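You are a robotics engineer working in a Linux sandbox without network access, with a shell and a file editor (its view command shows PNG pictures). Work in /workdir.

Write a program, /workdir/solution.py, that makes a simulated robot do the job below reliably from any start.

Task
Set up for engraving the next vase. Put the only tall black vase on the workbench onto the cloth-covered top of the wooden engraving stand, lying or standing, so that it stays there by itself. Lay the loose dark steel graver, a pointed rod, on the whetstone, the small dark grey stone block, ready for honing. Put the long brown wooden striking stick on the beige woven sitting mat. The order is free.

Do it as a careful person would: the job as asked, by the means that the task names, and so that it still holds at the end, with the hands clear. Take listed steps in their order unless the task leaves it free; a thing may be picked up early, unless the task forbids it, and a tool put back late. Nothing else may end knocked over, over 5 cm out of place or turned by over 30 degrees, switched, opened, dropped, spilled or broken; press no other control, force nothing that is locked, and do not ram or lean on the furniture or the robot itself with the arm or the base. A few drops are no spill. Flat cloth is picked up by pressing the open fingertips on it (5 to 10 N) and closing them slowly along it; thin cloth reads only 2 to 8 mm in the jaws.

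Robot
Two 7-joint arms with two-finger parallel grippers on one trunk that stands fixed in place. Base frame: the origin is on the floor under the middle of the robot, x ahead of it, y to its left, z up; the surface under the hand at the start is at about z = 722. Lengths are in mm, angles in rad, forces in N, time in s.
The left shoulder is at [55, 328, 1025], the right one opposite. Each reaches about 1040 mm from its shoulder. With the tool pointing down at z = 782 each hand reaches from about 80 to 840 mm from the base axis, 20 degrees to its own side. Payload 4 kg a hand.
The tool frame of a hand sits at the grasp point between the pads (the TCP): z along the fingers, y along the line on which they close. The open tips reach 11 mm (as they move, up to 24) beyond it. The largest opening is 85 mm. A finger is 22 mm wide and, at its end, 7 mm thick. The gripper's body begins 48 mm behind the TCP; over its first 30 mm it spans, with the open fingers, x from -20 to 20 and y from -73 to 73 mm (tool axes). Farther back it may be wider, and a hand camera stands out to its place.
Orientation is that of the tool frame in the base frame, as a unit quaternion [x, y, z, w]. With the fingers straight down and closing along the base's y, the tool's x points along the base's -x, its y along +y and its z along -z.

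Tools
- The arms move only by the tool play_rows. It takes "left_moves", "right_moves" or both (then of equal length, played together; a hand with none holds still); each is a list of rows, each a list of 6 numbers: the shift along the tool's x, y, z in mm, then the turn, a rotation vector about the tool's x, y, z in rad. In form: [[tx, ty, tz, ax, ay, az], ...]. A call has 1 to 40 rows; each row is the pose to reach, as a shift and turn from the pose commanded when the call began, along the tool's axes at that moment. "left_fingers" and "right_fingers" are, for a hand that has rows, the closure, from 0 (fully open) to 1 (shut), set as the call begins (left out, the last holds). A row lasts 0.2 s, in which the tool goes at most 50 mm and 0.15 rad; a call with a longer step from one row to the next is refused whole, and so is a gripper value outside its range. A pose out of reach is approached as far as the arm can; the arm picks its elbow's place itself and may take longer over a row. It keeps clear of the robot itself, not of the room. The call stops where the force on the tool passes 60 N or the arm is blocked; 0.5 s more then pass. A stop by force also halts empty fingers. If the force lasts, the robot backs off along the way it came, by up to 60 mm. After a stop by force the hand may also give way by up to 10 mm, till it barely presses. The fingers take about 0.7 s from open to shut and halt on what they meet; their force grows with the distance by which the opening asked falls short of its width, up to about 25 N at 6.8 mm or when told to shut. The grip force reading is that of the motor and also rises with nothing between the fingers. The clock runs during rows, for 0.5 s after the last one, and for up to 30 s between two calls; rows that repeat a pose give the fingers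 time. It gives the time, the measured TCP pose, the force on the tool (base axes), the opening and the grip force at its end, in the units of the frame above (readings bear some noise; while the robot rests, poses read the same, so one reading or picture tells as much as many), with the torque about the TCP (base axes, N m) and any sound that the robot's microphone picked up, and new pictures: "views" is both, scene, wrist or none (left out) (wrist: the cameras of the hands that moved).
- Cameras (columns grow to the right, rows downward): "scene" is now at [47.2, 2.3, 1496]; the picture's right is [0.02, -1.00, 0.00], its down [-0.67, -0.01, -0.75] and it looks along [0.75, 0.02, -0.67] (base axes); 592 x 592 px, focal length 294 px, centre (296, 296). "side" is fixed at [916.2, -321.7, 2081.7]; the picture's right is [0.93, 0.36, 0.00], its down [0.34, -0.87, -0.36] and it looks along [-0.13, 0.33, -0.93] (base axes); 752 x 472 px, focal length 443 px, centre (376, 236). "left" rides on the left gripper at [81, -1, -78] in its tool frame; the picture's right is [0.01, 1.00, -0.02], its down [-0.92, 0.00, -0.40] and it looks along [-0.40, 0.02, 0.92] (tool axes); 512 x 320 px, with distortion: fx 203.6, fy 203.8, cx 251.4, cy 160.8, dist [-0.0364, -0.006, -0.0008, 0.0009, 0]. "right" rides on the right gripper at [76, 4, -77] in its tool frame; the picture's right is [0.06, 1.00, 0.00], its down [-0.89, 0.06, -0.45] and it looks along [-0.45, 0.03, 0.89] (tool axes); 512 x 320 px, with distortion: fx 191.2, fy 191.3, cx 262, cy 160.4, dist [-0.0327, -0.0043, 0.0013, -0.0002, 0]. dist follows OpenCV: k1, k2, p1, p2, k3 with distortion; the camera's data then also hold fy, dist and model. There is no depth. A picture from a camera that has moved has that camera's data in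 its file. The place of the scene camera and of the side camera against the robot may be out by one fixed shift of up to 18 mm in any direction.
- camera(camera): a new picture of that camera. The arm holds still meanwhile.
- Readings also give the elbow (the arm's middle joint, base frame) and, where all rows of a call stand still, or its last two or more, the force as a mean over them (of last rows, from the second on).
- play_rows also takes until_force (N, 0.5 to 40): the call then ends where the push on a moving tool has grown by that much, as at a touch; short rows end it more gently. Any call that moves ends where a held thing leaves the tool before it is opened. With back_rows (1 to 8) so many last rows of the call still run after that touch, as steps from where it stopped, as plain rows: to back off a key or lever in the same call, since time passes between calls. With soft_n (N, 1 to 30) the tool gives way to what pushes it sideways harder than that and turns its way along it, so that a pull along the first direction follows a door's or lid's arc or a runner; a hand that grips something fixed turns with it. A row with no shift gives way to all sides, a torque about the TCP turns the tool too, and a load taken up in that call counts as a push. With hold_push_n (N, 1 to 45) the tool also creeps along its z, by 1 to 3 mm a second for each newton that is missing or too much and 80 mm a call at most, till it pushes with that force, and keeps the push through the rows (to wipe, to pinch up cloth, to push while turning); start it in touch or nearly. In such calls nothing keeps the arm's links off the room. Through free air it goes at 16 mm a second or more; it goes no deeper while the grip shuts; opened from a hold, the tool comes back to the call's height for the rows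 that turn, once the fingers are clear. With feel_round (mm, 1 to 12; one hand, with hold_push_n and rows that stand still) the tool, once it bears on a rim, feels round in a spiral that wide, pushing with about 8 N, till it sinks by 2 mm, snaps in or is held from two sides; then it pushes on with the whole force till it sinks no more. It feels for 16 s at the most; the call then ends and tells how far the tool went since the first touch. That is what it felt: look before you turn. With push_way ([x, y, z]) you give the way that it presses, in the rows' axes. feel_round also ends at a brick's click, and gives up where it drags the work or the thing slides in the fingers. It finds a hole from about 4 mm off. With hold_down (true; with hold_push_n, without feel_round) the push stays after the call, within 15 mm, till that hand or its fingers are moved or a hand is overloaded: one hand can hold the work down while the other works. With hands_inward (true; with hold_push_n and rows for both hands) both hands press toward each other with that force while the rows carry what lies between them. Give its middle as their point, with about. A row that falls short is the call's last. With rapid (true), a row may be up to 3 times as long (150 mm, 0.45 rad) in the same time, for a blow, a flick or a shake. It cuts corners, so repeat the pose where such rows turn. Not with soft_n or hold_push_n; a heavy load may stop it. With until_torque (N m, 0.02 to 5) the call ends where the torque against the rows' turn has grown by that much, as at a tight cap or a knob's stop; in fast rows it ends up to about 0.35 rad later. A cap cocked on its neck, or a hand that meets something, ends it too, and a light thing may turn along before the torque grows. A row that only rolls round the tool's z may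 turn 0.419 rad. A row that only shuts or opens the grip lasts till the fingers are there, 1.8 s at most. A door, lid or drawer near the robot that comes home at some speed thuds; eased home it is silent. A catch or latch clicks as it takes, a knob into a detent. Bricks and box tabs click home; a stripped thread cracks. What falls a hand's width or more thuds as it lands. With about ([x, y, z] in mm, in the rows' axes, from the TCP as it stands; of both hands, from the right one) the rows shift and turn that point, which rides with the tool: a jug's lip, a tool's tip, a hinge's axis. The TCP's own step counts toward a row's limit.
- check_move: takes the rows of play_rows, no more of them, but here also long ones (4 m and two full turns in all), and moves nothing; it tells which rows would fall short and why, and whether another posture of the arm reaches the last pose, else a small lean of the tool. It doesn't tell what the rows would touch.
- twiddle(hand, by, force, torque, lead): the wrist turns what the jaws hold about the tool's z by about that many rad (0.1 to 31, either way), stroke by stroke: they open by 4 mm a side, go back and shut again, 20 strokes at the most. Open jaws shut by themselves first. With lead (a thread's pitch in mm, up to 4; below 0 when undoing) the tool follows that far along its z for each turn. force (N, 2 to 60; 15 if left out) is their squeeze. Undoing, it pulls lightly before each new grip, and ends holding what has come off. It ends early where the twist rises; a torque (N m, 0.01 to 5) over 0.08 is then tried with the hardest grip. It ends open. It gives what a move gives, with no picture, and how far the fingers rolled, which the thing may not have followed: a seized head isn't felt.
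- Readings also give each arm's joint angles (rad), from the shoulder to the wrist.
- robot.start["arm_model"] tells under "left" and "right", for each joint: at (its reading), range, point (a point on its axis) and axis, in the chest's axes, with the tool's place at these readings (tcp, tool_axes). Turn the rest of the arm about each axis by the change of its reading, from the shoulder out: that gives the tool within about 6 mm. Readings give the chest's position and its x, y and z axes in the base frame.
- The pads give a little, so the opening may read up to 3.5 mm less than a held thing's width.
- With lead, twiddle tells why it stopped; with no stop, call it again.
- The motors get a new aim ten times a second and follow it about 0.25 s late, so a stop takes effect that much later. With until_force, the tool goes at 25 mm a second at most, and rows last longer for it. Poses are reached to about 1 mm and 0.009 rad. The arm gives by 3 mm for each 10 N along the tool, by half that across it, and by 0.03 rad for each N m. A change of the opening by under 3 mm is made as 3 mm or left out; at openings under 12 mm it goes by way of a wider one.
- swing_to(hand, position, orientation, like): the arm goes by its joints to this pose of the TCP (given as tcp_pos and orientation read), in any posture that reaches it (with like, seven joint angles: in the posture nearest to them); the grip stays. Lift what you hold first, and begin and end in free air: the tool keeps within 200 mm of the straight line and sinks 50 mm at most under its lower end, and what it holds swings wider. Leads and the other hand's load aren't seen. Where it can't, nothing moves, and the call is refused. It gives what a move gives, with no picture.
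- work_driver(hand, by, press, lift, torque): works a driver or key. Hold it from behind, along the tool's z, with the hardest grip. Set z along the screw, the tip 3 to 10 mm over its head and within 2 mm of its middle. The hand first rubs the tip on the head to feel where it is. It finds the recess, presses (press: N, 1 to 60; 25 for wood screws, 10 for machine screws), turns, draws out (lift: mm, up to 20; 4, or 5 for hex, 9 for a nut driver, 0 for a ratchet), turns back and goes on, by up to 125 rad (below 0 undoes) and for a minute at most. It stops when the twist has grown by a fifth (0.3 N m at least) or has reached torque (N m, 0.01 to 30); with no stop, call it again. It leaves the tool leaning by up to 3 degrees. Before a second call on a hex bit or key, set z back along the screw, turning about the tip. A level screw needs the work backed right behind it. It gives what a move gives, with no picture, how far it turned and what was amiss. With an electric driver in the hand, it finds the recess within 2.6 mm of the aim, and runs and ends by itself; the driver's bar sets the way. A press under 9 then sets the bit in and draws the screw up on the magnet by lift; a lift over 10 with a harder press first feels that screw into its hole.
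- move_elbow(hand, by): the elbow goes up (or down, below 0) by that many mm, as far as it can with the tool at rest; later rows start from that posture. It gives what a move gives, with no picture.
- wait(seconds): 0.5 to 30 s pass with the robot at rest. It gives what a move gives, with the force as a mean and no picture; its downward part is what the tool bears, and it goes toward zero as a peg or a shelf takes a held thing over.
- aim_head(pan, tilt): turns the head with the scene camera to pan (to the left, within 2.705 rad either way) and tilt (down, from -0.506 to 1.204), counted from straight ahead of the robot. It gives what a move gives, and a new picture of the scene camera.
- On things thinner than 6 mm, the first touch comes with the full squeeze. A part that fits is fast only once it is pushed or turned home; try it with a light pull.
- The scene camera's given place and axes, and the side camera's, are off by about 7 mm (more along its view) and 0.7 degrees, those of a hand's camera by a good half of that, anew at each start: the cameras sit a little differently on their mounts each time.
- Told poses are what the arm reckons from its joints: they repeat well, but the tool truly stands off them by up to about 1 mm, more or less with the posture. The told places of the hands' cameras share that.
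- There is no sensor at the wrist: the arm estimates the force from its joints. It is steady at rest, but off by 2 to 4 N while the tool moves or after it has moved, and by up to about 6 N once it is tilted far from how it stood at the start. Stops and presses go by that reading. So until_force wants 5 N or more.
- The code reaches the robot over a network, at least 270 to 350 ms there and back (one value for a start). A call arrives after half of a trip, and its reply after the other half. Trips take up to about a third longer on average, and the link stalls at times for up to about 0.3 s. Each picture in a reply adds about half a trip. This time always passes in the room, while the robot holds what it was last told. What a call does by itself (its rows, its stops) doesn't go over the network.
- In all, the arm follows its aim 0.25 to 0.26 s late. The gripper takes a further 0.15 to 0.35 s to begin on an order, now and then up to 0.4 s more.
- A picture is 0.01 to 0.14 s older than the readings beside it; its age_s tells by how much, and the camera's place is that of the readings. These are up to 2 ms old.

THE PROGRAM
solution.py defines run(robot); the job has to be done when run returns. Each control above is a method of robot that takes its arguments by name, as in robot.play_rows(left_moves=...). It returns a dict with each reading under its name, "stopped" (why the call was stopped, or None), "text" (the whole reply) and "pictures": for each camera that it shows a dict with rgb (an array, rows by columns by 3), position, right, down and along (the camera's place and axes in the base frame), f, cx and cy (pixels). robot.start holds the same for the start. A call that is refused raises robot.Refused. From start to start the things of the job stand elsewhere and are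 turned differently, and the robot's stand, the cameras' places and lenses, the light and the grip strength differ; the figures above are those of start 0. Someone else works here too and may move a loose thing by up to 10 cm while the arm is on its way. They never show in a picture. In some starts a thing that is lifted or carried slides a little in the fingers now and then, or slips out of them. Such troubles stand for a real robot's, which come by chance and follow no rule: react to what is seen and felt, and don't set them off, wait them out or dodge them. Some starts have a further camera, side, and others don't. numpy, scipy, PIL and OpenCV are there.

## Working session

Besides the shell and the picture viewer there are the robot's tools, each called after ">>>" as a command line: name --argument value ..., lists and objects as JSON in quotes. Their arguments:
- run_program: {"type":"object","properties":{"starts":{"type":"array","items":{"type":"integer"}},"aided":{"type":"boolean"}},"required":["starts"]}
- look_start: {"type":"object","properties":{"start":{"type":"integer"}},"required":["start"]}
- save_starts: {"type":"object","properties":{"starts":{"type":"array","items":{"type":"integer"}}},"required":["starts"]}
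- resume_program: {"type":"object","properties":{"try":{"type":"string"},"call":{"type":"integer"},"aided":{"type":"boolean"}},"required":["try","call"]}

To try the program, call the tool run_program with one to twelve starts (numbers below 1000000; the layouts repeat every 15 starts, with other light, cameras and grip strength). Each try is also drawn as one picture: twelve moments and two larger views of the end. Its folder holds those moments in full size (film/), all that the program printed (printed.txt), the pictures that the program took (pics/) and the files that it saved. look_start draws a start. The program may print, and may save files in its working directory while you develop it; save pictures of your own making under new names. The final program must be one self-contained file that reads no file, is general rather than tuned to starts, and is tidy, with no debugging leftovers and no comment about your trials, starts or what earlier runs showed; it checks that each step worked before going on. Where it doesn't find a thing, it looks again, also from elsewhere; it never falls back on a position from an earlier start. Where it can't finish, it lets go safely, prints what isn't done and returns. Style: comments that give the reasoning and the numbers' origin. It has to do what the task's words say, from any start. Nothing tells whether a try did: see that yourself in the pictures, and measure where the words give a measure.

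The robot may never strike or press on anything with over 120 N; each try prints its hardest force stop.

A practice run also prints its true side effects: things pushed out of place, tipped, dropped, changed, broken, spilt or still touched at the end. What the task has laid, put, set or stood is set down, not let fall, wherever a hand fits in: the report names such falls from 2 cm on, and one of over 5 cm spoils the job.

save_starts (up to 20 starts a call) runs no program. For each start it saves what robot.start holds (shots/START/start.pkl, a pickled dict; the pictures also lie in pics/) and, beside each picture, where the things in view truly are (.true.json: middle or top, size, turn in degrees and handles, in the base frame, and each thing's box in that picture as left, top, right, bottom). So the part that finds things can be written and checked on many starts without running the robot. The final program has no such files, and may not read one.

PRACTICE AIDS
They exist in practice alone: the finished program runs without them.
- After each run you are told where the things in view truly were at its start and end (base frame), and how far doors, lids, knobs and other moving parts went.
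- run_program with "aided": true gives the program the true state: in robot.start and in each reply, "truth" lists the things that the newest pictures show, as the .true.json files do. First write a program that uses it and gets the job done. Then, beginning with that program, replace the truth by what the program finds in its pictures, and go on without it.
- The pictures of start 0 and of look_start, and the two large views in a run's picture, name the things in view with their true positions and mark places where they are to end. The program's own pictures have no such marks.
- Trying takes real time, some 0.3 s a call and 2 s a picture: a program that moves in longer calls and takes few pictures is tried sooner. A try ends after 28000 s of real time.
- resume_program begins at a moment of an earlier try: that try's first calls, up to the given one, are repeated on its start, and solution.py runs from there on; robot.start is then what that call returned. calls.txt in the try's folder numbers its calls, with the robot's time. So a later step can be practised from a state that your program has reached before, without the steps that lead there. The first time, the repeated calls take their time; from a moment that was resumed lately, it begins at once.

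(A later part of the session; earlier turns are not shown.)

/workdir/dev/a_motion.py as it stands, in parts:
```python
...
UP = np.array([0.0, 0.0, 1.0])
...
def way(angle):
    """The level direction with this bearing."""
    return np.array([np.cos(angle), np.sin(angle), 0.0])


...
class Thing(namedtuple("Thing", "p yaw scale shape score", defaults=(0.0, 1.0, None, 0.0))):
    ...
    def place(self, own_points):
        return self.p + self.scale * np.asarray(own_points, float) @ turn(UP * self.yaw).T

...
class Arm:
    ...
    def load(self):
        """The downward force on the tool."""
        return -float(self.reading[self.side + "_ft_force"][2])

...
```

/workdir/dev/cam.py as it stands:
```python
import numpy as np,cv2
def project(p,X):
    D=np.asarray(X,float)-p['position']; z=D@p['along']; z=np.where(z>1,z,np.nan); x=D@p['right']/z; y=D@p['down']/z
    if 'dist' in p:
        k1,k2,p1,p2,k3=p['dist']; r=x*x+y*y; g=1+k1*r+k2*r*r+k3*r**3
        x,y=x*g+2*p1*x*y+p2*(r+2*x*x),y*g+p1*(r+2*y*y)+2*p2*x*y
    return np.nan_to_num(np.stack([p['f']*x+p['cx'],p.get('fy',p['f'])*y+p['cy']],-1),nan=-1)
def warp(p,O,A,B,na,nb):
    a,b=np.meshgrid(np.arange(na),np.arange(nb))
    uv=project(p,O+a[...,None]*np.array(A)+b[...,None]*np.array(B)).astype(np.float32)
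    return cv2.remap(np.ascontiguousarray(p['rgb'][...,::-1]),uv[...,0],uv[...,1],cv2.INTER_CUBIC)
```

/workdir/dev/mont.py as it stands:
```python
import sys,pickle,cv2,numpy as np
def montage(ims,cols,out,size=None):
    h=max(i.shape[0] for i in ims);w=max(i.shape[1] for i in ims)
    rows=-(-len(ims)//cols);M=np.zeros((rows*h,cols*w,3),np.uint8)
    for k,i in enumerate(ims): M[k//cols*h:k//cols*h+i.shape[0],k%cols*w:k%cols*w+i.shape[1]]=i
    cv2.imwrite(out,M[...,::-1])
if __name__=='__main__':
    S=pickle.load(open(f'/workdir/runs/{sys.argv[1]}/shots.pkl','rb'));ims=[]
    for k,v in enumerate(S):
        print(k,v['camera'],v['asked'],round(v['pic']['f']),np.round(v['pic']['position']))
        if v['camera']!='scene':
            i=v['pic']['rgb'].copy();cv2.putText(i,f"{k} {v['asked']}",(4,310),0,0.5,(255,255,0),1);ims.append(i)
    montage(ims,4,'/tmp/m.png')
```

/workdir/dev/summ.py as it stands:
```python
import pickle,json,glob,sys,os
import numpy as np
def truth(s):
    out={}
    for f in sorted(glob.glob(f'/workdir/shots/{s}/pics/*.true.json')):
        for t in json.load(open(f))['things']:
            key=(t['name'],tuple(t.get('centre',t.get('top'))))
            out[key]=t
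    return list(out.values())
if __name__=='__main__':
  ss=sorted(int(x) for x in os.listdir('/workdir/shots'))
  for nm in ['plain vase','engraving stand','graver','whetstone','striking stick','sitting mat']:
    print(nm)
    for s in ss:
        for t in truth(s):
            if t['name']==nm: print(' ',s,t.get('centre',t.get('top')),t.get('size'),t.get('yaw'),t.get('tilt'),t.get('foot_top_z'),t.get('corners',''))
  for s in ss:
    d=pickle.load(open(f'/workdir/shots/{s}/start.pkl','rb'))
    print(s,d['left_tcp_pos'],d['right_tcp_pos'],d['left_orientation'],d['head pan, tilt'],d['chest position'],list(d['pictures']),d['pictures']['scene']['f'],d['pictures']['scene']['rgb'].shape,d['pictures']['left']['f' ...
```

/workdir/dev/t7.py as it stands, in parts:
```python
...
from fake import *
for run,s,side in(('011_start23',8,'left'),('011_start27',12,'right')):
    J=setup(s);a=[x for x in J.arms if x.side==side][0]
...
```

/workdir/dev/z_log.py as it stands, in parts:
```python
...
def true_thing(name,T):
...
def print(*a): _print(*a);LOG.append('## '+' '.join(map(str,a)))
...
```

View /tmp/m.png

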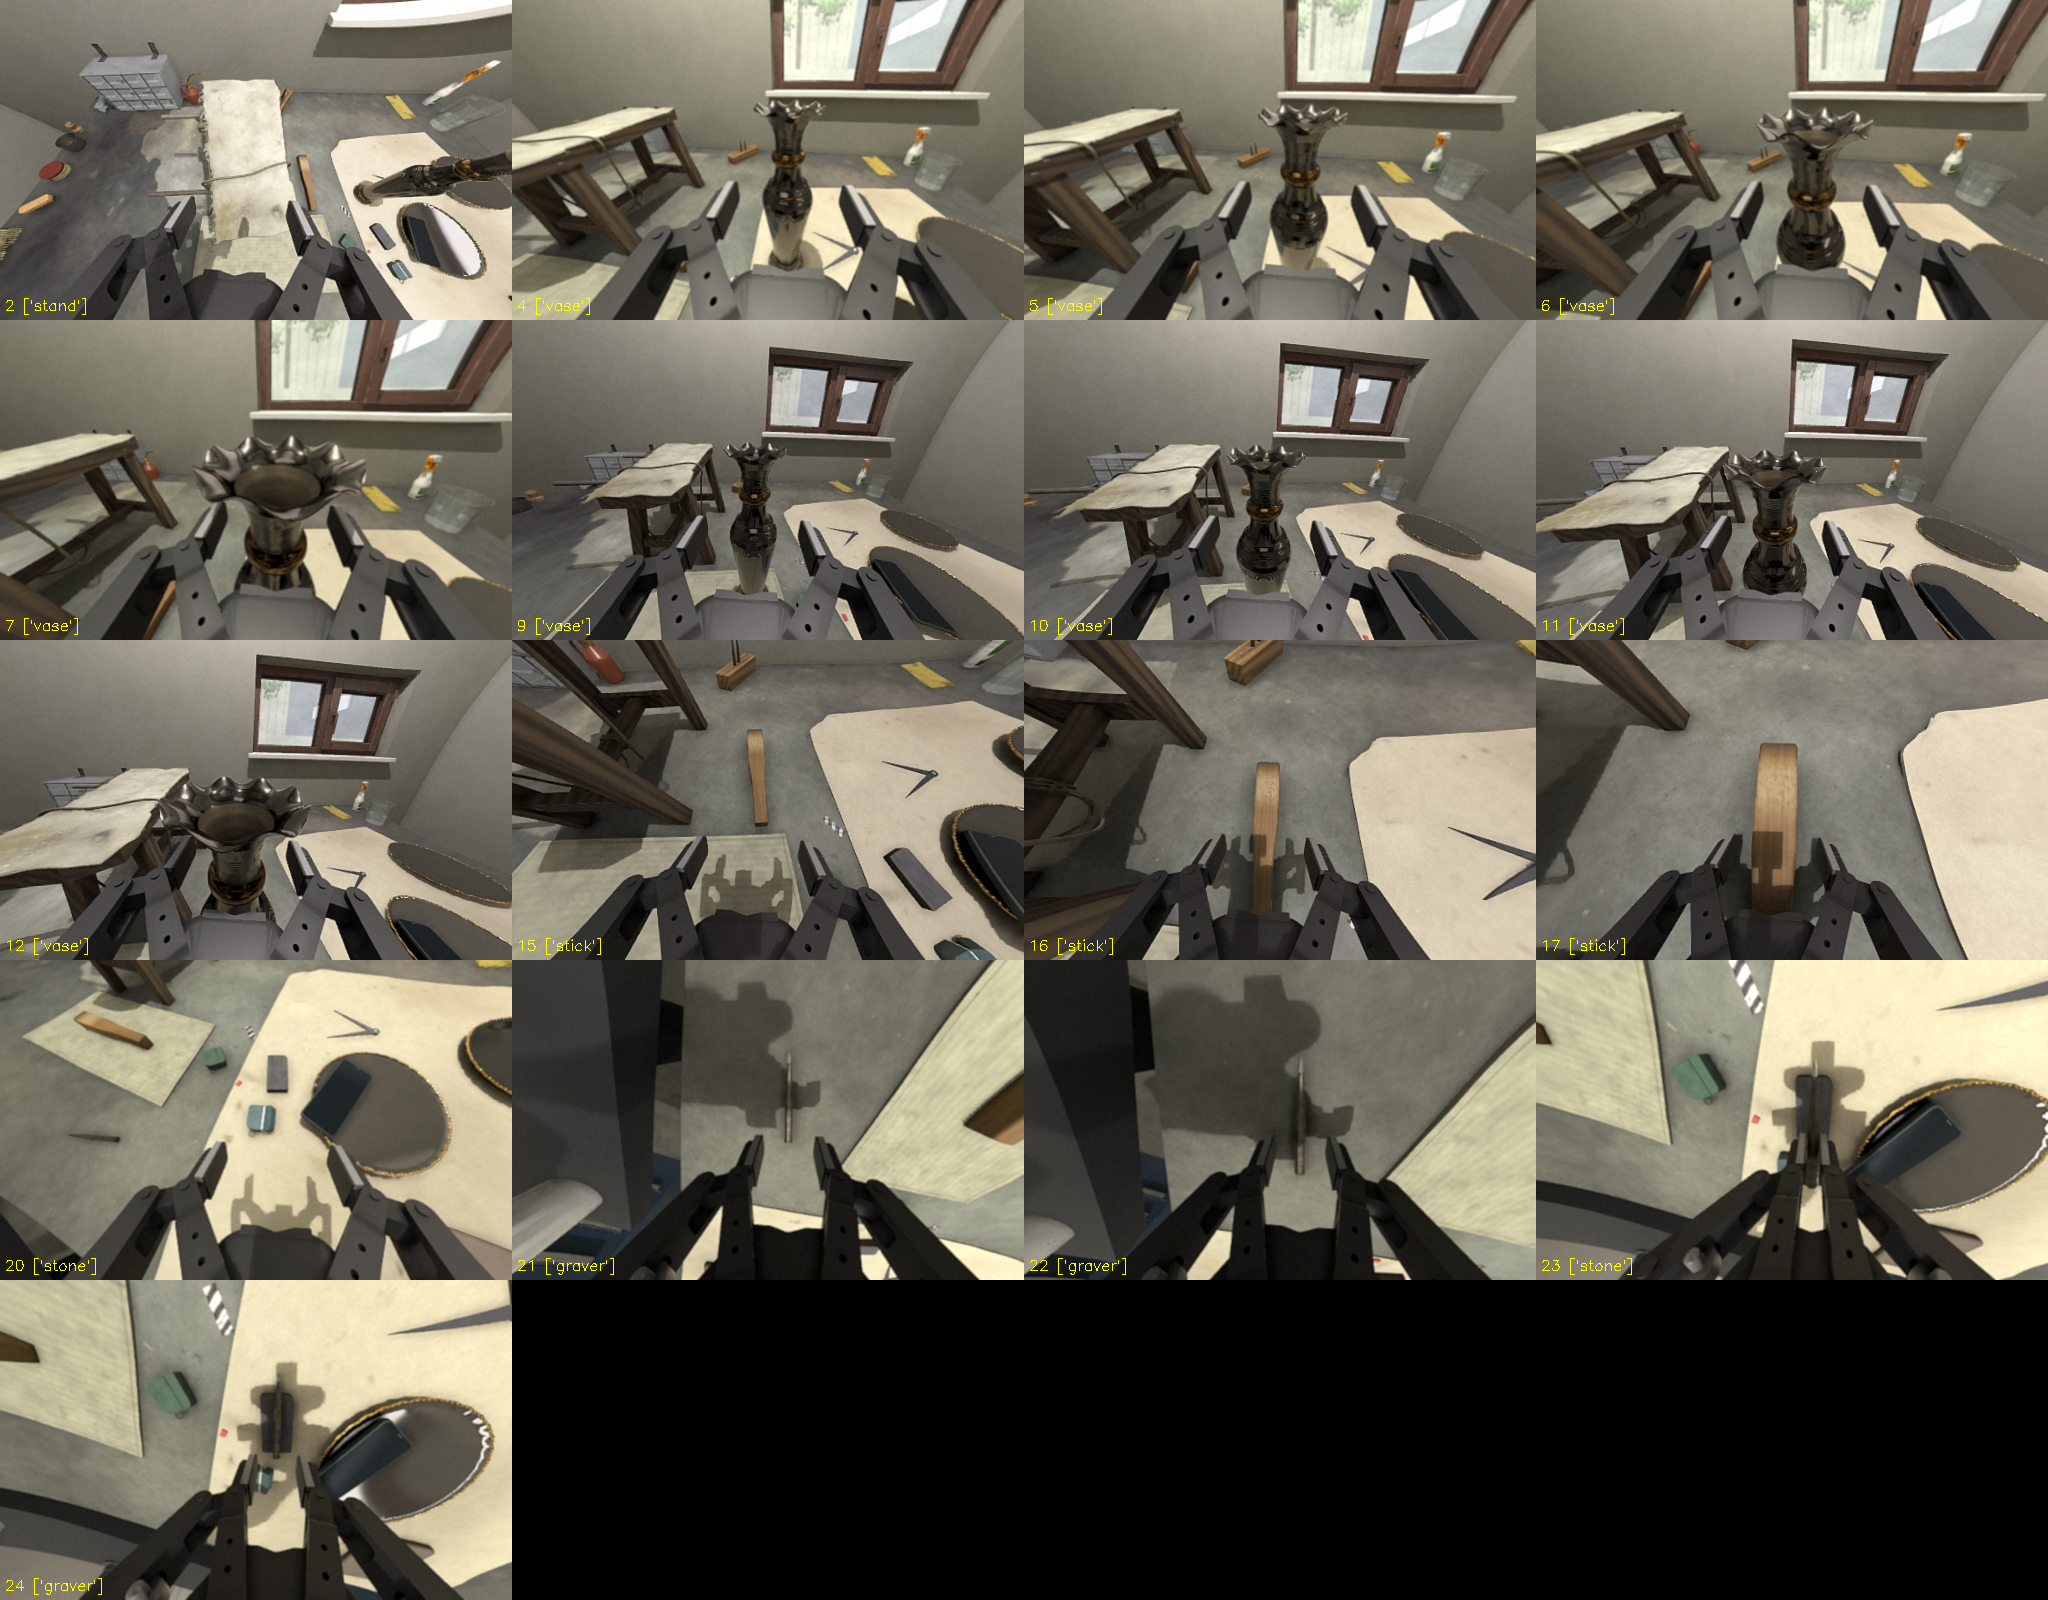

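View /tmp/s.png

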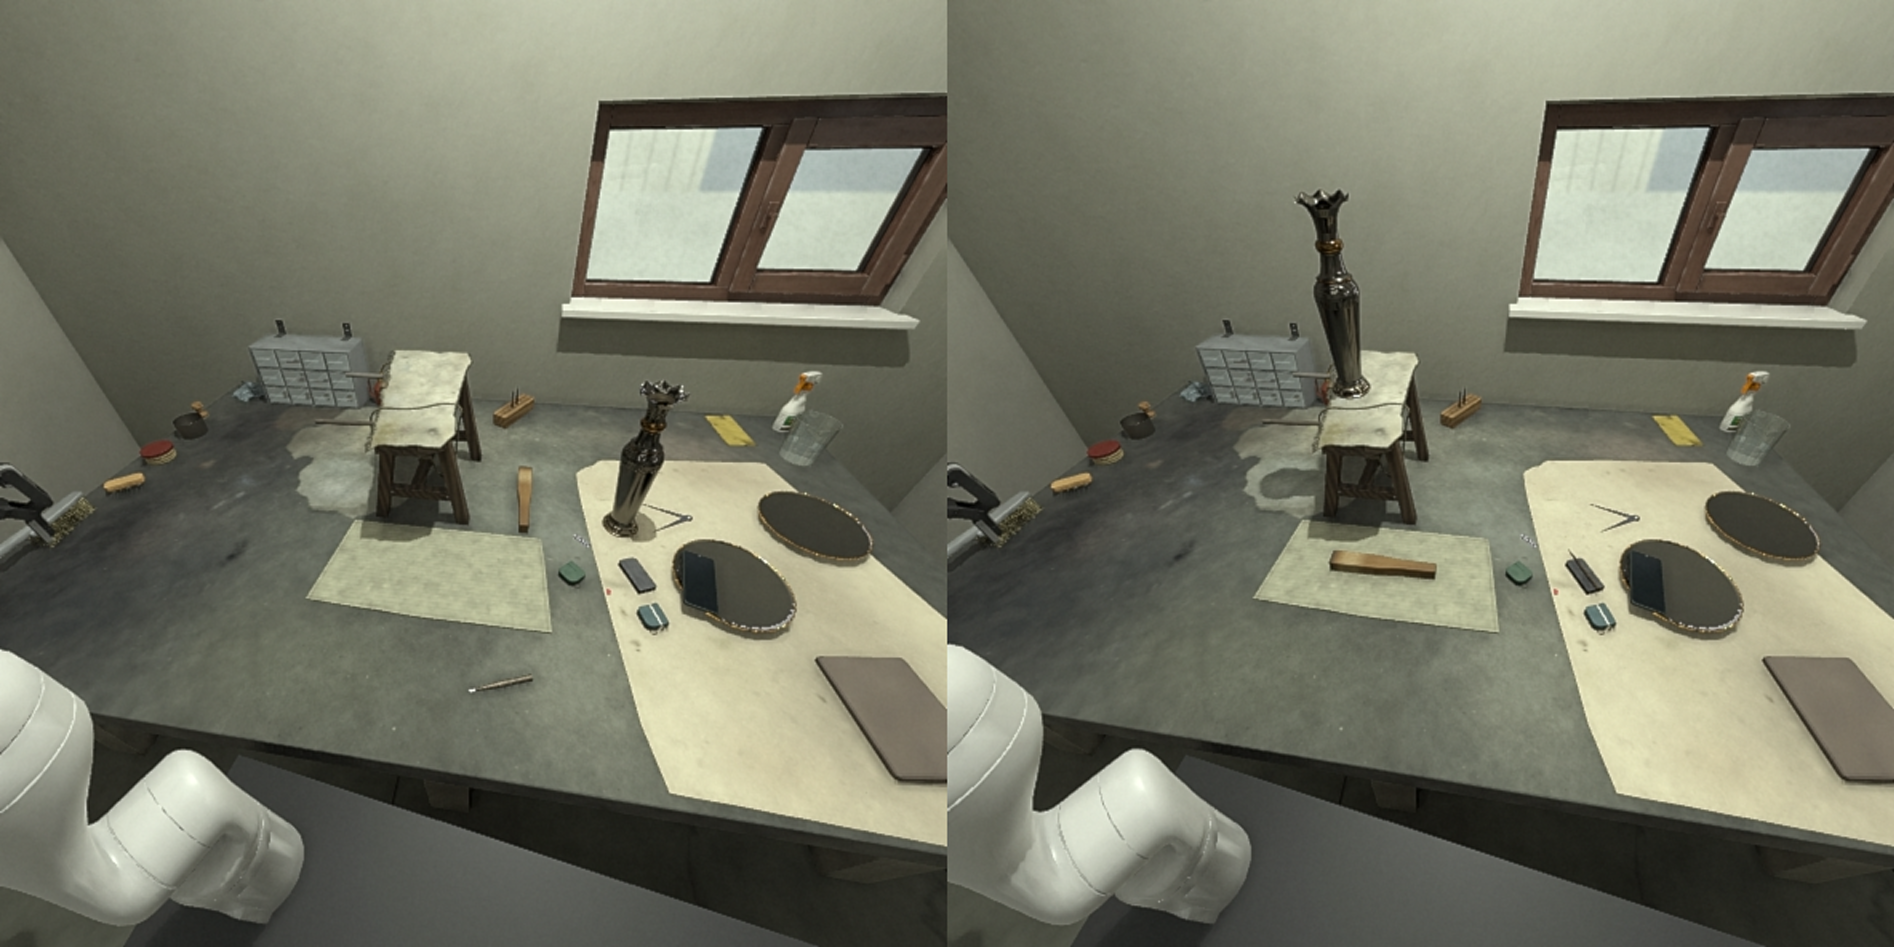

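```bash
cd /workdir && cat > dev/v2.py <<'E'
import sys,glob,pickle;sys.path.insert(0,'/workdir/dev')
from fake import *
from cam import *
from mont import montage
runs=sorted(glob.glob('/workdir/runs/01[01]_*'))
for r in runs:
    S=pickle.load(open(r+'/shots.pkl','rb'));T=S[1]['truth']
    print(r[-8:],*[T[k]['size'] for k in('plain vase','striking stick','graver','whetstone','sitting mat')],T['graver']['tilt'],T['whetstone']['tilt'],T['striking stick']['tilt'])
# graver crops
ims=[]
for r in runs:
    S=pickle.load(open(r+'/shots.pkl','rb'))
    vs=[v for v in S if 'graver' in v['asked']]
    st=[v for v in S if v['asked']==['stone']]
    for v in [vs[0],st[0],vs[-4],vs[-3],vs[-2],vs[-1]]:
        t=true_thing('graver',v['truth']);A=way(t.yaw)*0.6;B=-way(t.yaw+np.pi/2)*0.6
        ims.append(warp(v['pic'],t.p+UP*5-A*160-B*50,A,B,320,100)[...,::-1])
montage(ims,6,'/tmp/m.png')
E
python3 dev/v2.py
```

```text
Traceback (most recent call last):
  File "/workdir/dev/v2.py", line 8, in <module>
    print(r[-8:],*[T[k]['size'] for k in('plain vase','striking stick','graver','whetstone','sitting mat')],T['graver']['tilt'],T['whetstone']['tilt'],T['striking stick']['tilt'])
                   ~~~~^^^^^^^^
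KeyError: 'size'
```

View /tmp/m.png

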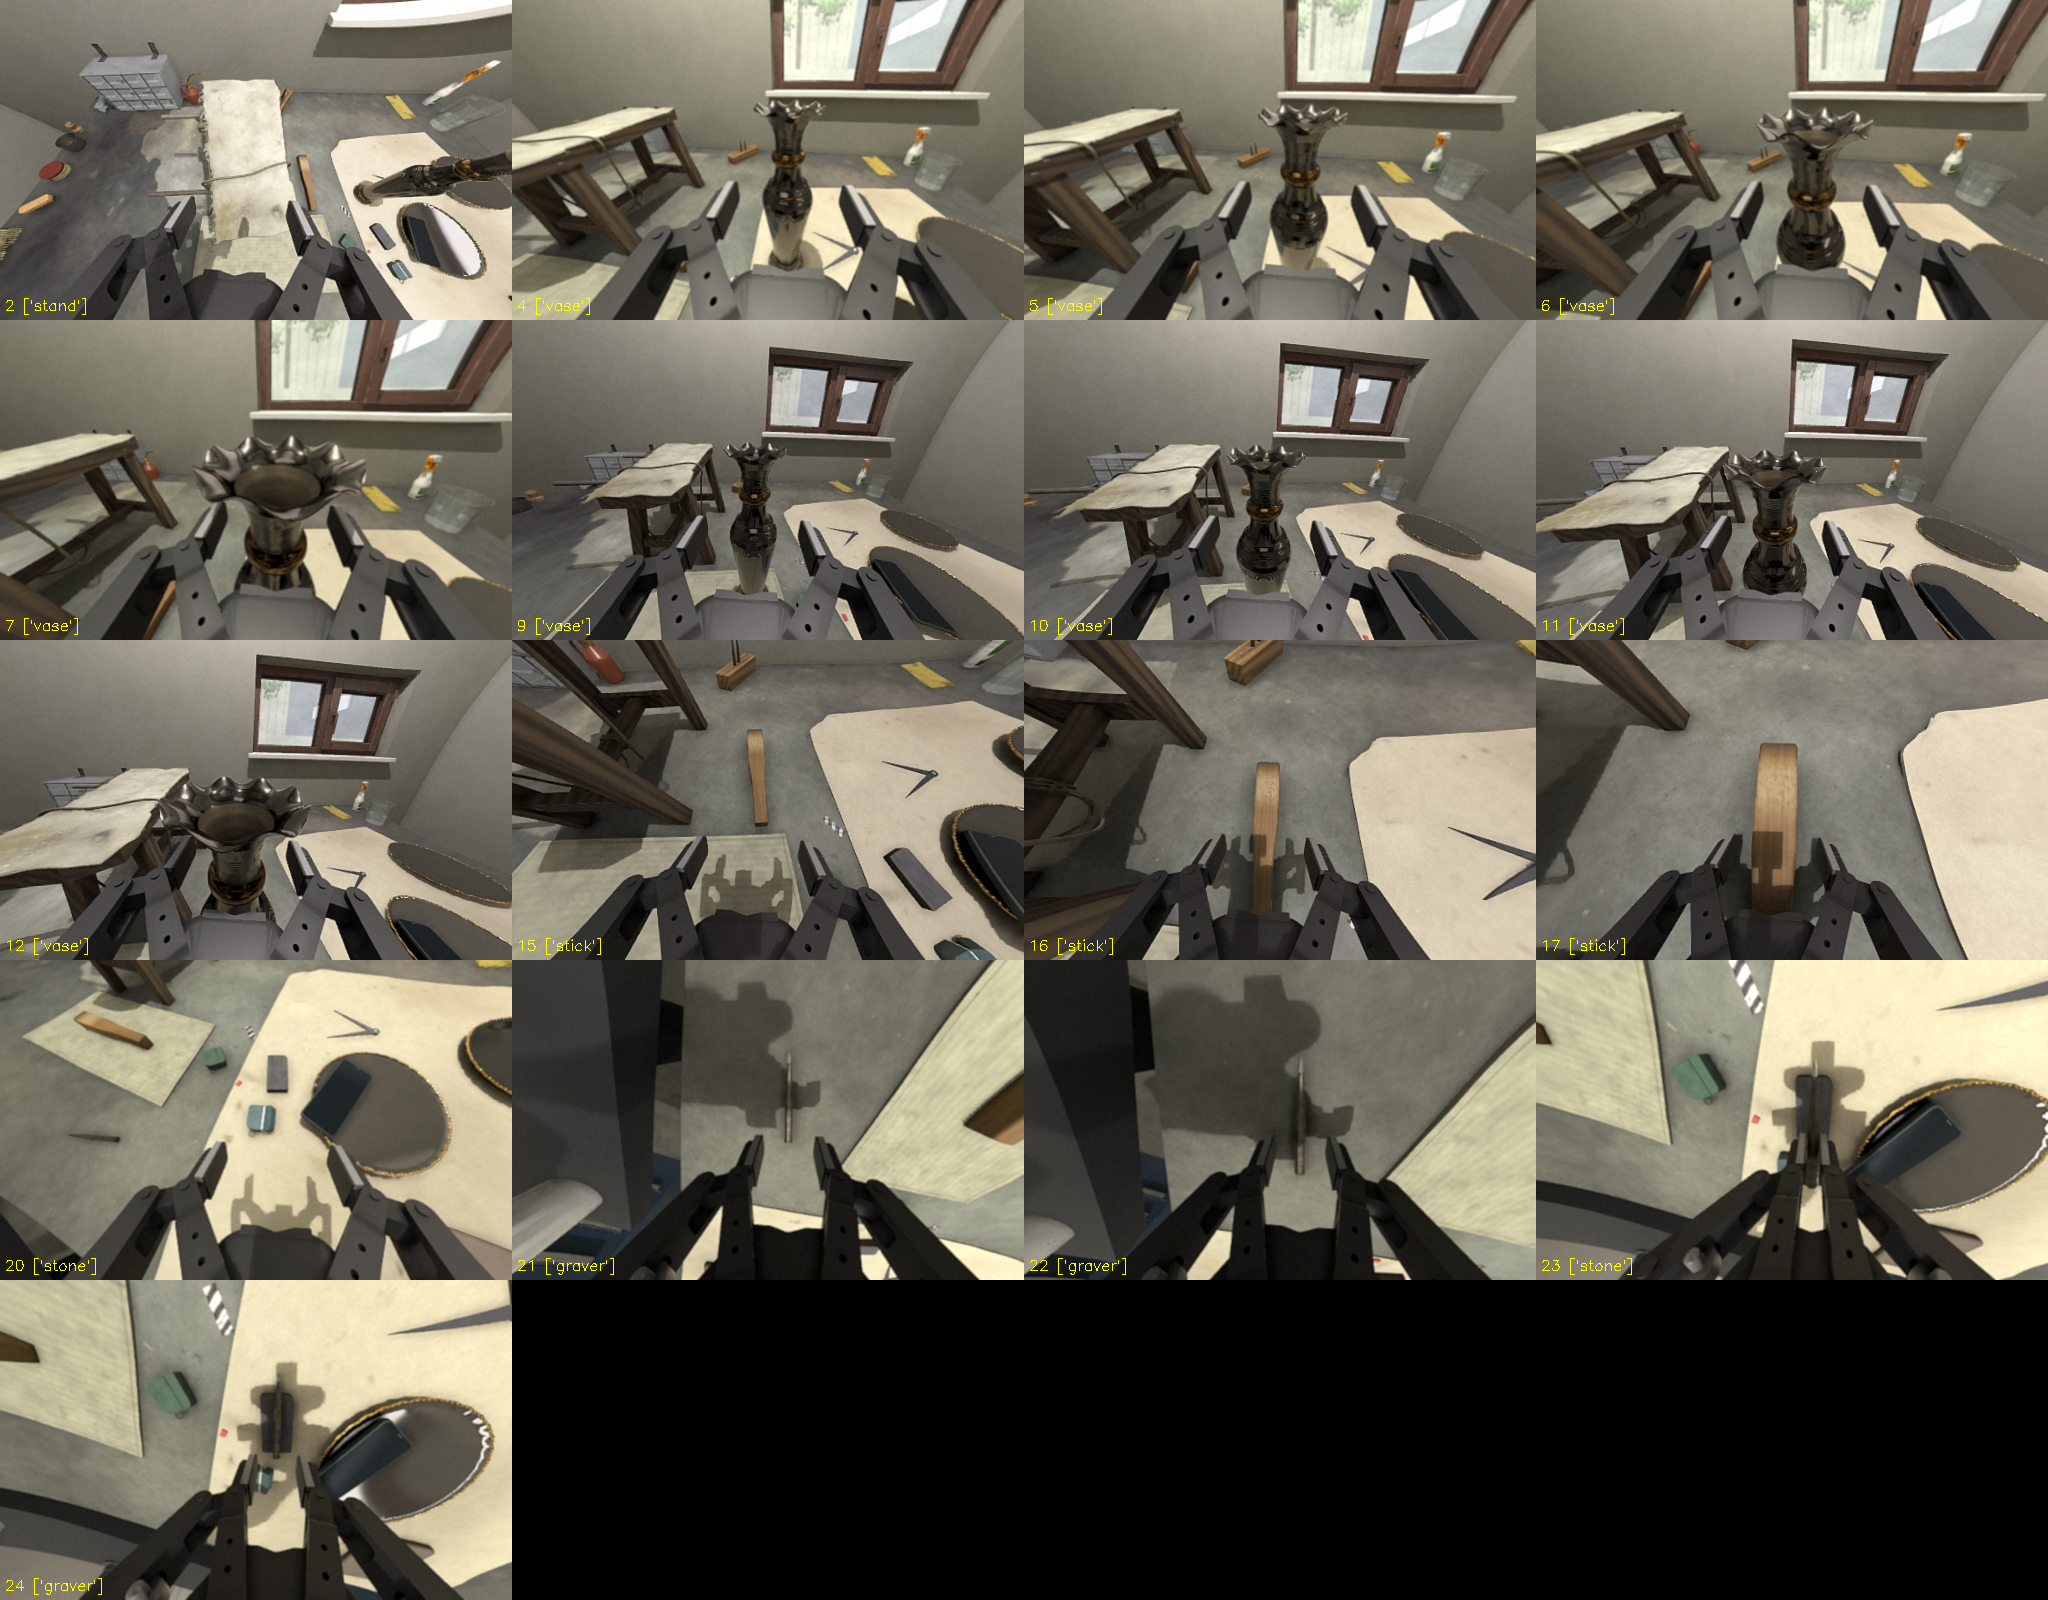

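```bash
cd /workdir && sed -i "s/,'whetstone','sitting mat')\]/,'whetstone')]/; s/    st=\[v for v in S if v\['asked'\]==\['stone'\]\]/&\n    if not st: continue/" dev/v2.py && rm /tmp/m.png && python3 dev/v2.py
```

```text
_start15 [98.0, 96.0, 404.0] [256.0, 42.0, 34.0] [125.0, 11.0, 11.0] [94.0, 47.0, 18.0] 0 0 0
_start16 [98.0, 96.0, 404.0] [276.0, 45.0, 30.0] [125.0, 11.0, 11.0] [99.0, 50.0, 19.0] 0 0 0
_start17 [98.0, 96.0, 404.0] [264.0, 43.0, 34.0] [125.0, 11.0, 11.0] [104.0, 52.0, 19.0] 0 0 0
_start18 [98.0, 96.0, 404.0] [288.0, 47.0, 35.0] [125.0, 11.0, 11.0] [99.0, 50.0, 19.0] 0 1 0
_start19 [98.0, 96.0, 404.0] [285.0, 46.0, 31.0] [125.0, 11.0, 11.0] [100.0, 50.0, 19.0] 0 0 0
_start20 [98.0, 96.0, 404.0] [279.0, 45.0, 33.0] [125.0, 11.0, 11.0] [91.0, 45.0, 17.0] 0 0 0
_start21 [98.0, 96.0, 404.0] [279.0, 45.0, 34.0] [125.0, 11.0, 11.0] [92.0, 46.0, 17.0] 0 0 0
_start22 [98.0, 96.0, 404.0] [285.0, 46.0, 34.0] [125.0, 11.0, 11.0] [97.0, 49.0, 18.0] 0 0 0
_start14 [98.0, 96.0, 404.0] [282.0, 46.0, 34.0] [125.0, 11.0, 11.0] [90.0, 45.0, 17.0] 0 1 0
_start23 [98.0, 96.0, 404.0] [273.0, 44.0, 31.0] [125.0, 11.0, 11.0] [98.0, 49.0, 18.0] 0 0 0
_start24 [98.0, 96.0, 404.0] [270.0, 44.0, 32.0] [125.0, 11.0, 11.0] [101.0, 51.0, 19.0] 0 0 0
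_start25 [98.0, 96.0, 404.0] [257.0, 42.0, 32.0] [125.0, 11.0, 11.0] [89.0, 45.0, 17.0] 0 1 0
_start26 [98.0, 96.0, 404.0] [255.0, 41.0, 33.0] [125.0, 11.0, 11.0] [95.0, 47.0, 18.0] 0 0 0
_start27 [98.0, 96.0, 404.0] [290.0, 47.0, 30.0] [125.0, 11.0, 11.0] [90.0, 45.0, 17.0] 0 1 0
_start28 [98.0, 96.0, 404.0] [258.0, 42.0, 34.0] [125.0, 11.0, 11.0] [89.0, 45.0, 17.0] 0 0 0
_start33 [98.0, 96.0, 404.0] [288.0, 47.0, 35.0] [125.0, 11.0, 11.0] [99.0, 50.0, 19.0] 0 1 0
_start35 [98.0, 96.0, 404.0] [279.0, 45.0, 33.0] [125.0, 11.0, 11.0] [91.0, 45.0, 17.0] 0 0 0
_start37 [98.0, 96.0, 404.0] [285.0, 46.0, 34.0] [125.0, 11.0, 11.0] [97.0, 49.0, 18.0] 0 0 0
```

View /tmp/m.png

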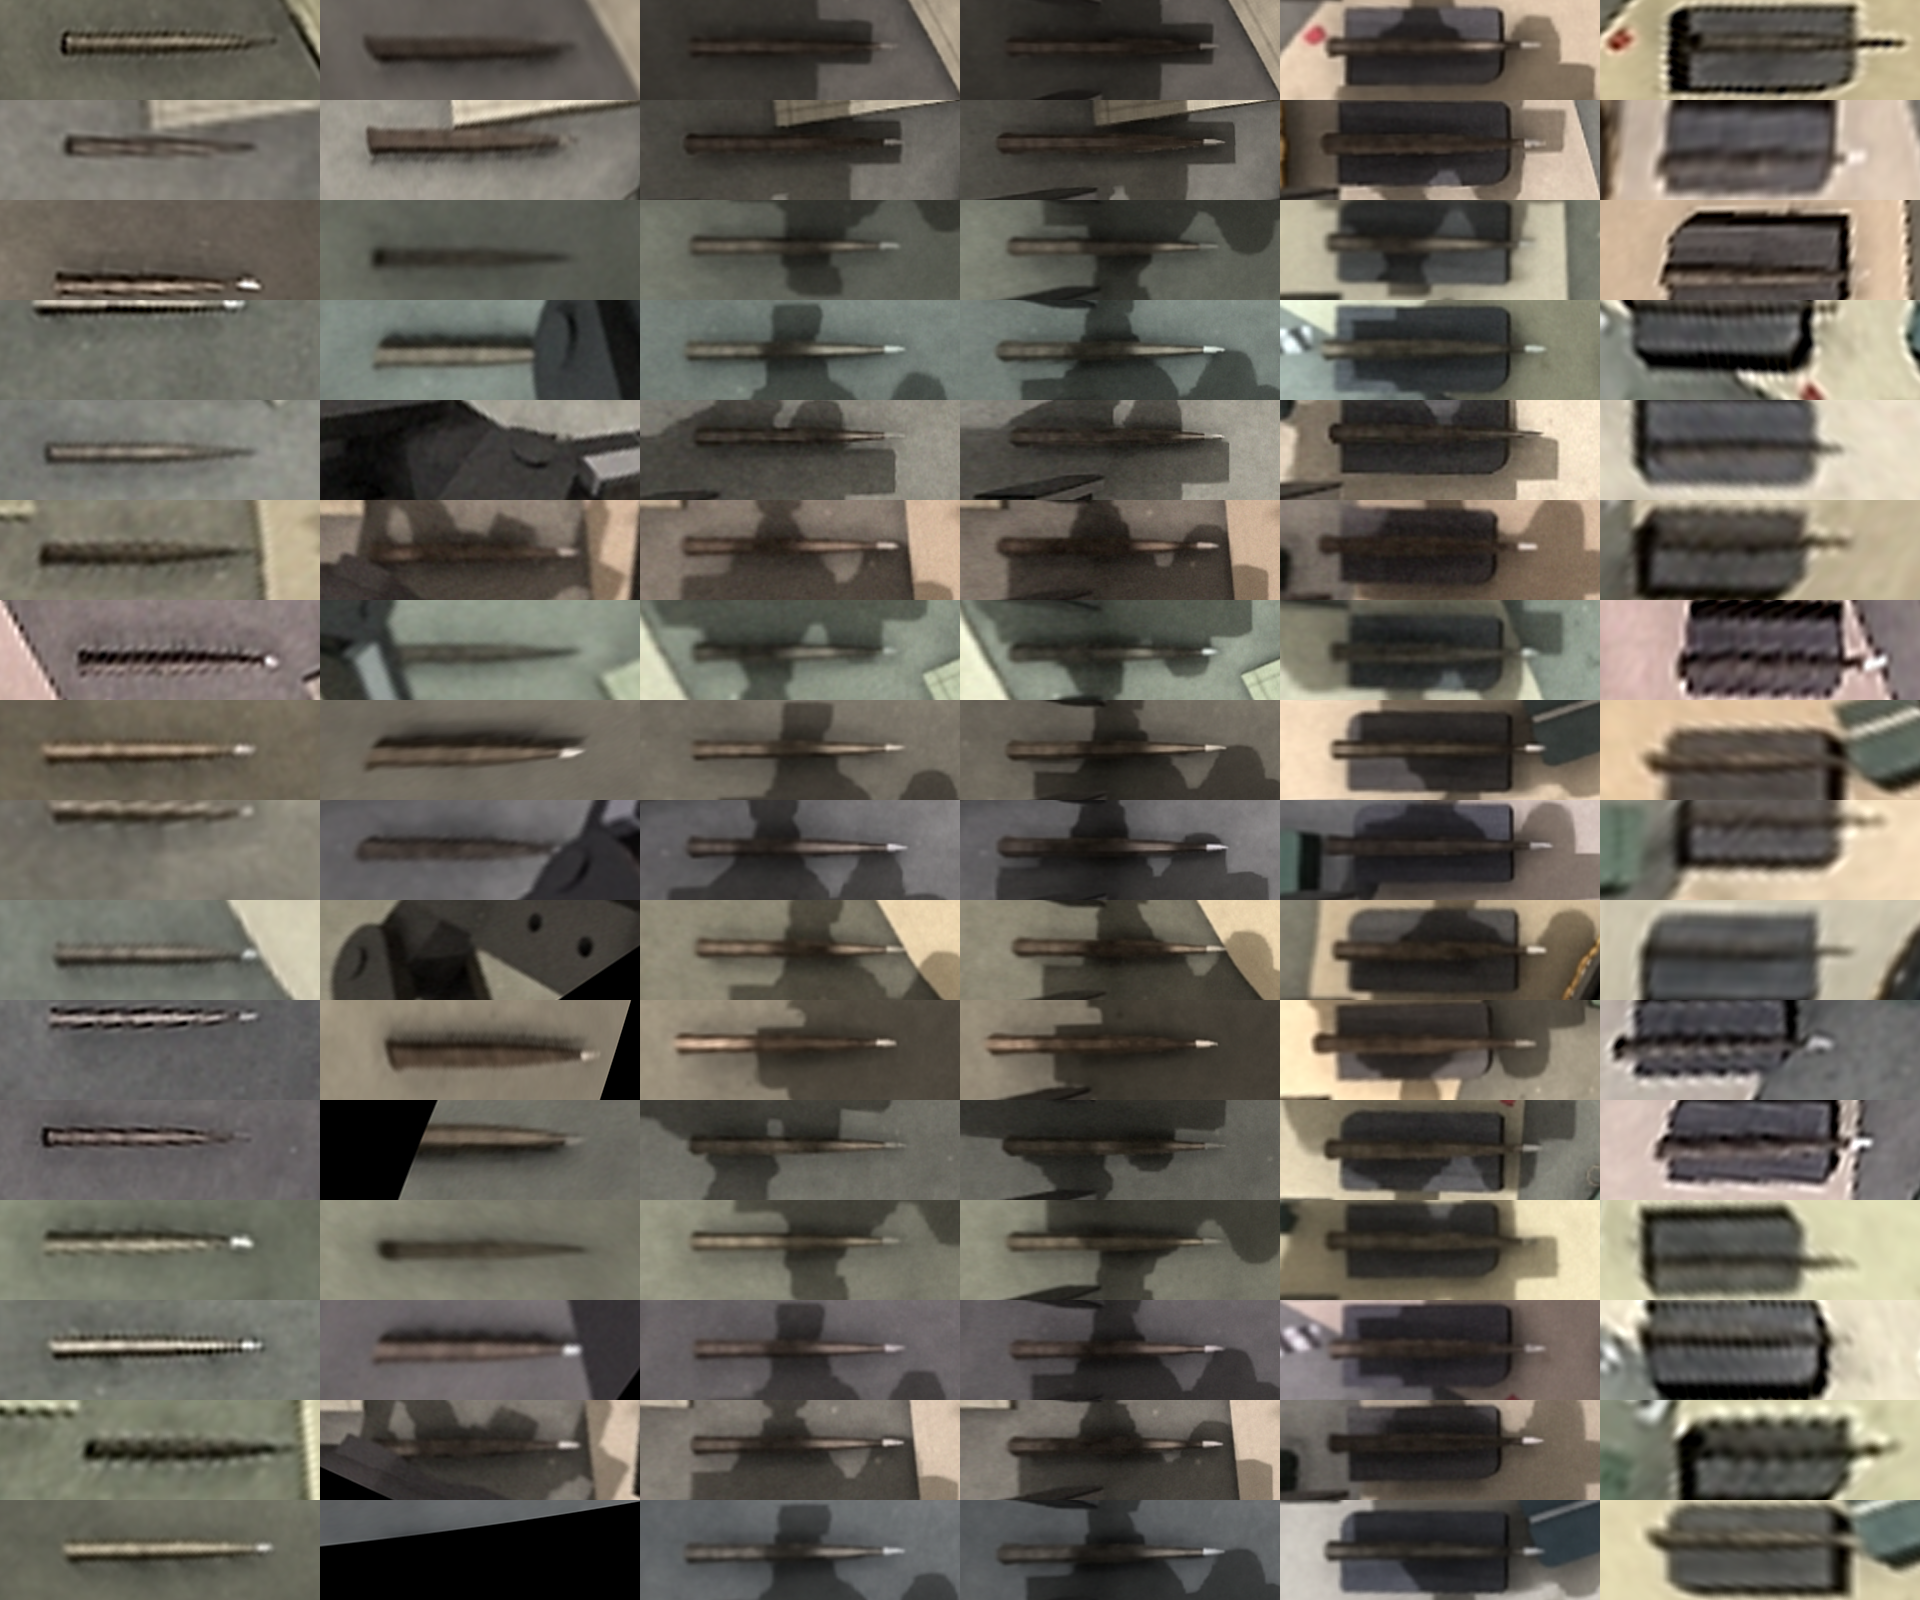

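```bash
cd /workdir && cat > dev/v3.py <<'E'
import sys,glob,pickle;sys.path.insert(0,'/workdir/dev')
from fake import *
from cam import *
from mont import montage
ims=[]
for r in ['010_start15','010_start21','011_start23','011_start25']:
    S=pickle.load(open('/workdir/runs/'+r+'/shots.pkl','rb'))
    v=S[1];m=true_thing('mat',v['truth']);u=project(v['pic'],m.place([100,-250,0])).astype(int)
    rgb=v['pic']['rgb'][max(u[1]-140,0):u[1]+130,u[0]-150:u[0]+150]
    L=np.log(cv2.GaussianBlur(rgb.astype(np.float32),(0,0),0.8)+6)
    ims.append(rgb)
    for w in([1,-1,0],[0,1,-1],[1,-.4,-.6]):
        f=L@np.array(w,np.float32);f-=np.median(f)
        ims.append(np.repeat(np.clip(128+f*500,0,255).astype(np.uint8)[...,None],3,2))
ims=[cv2.resize(i,None,fx=1.6,fy=1.6) for i in ims]
montage(ims,4,'/tmp/m.png')
E
python3 dev/v3.py
```

```text
(no output)
```

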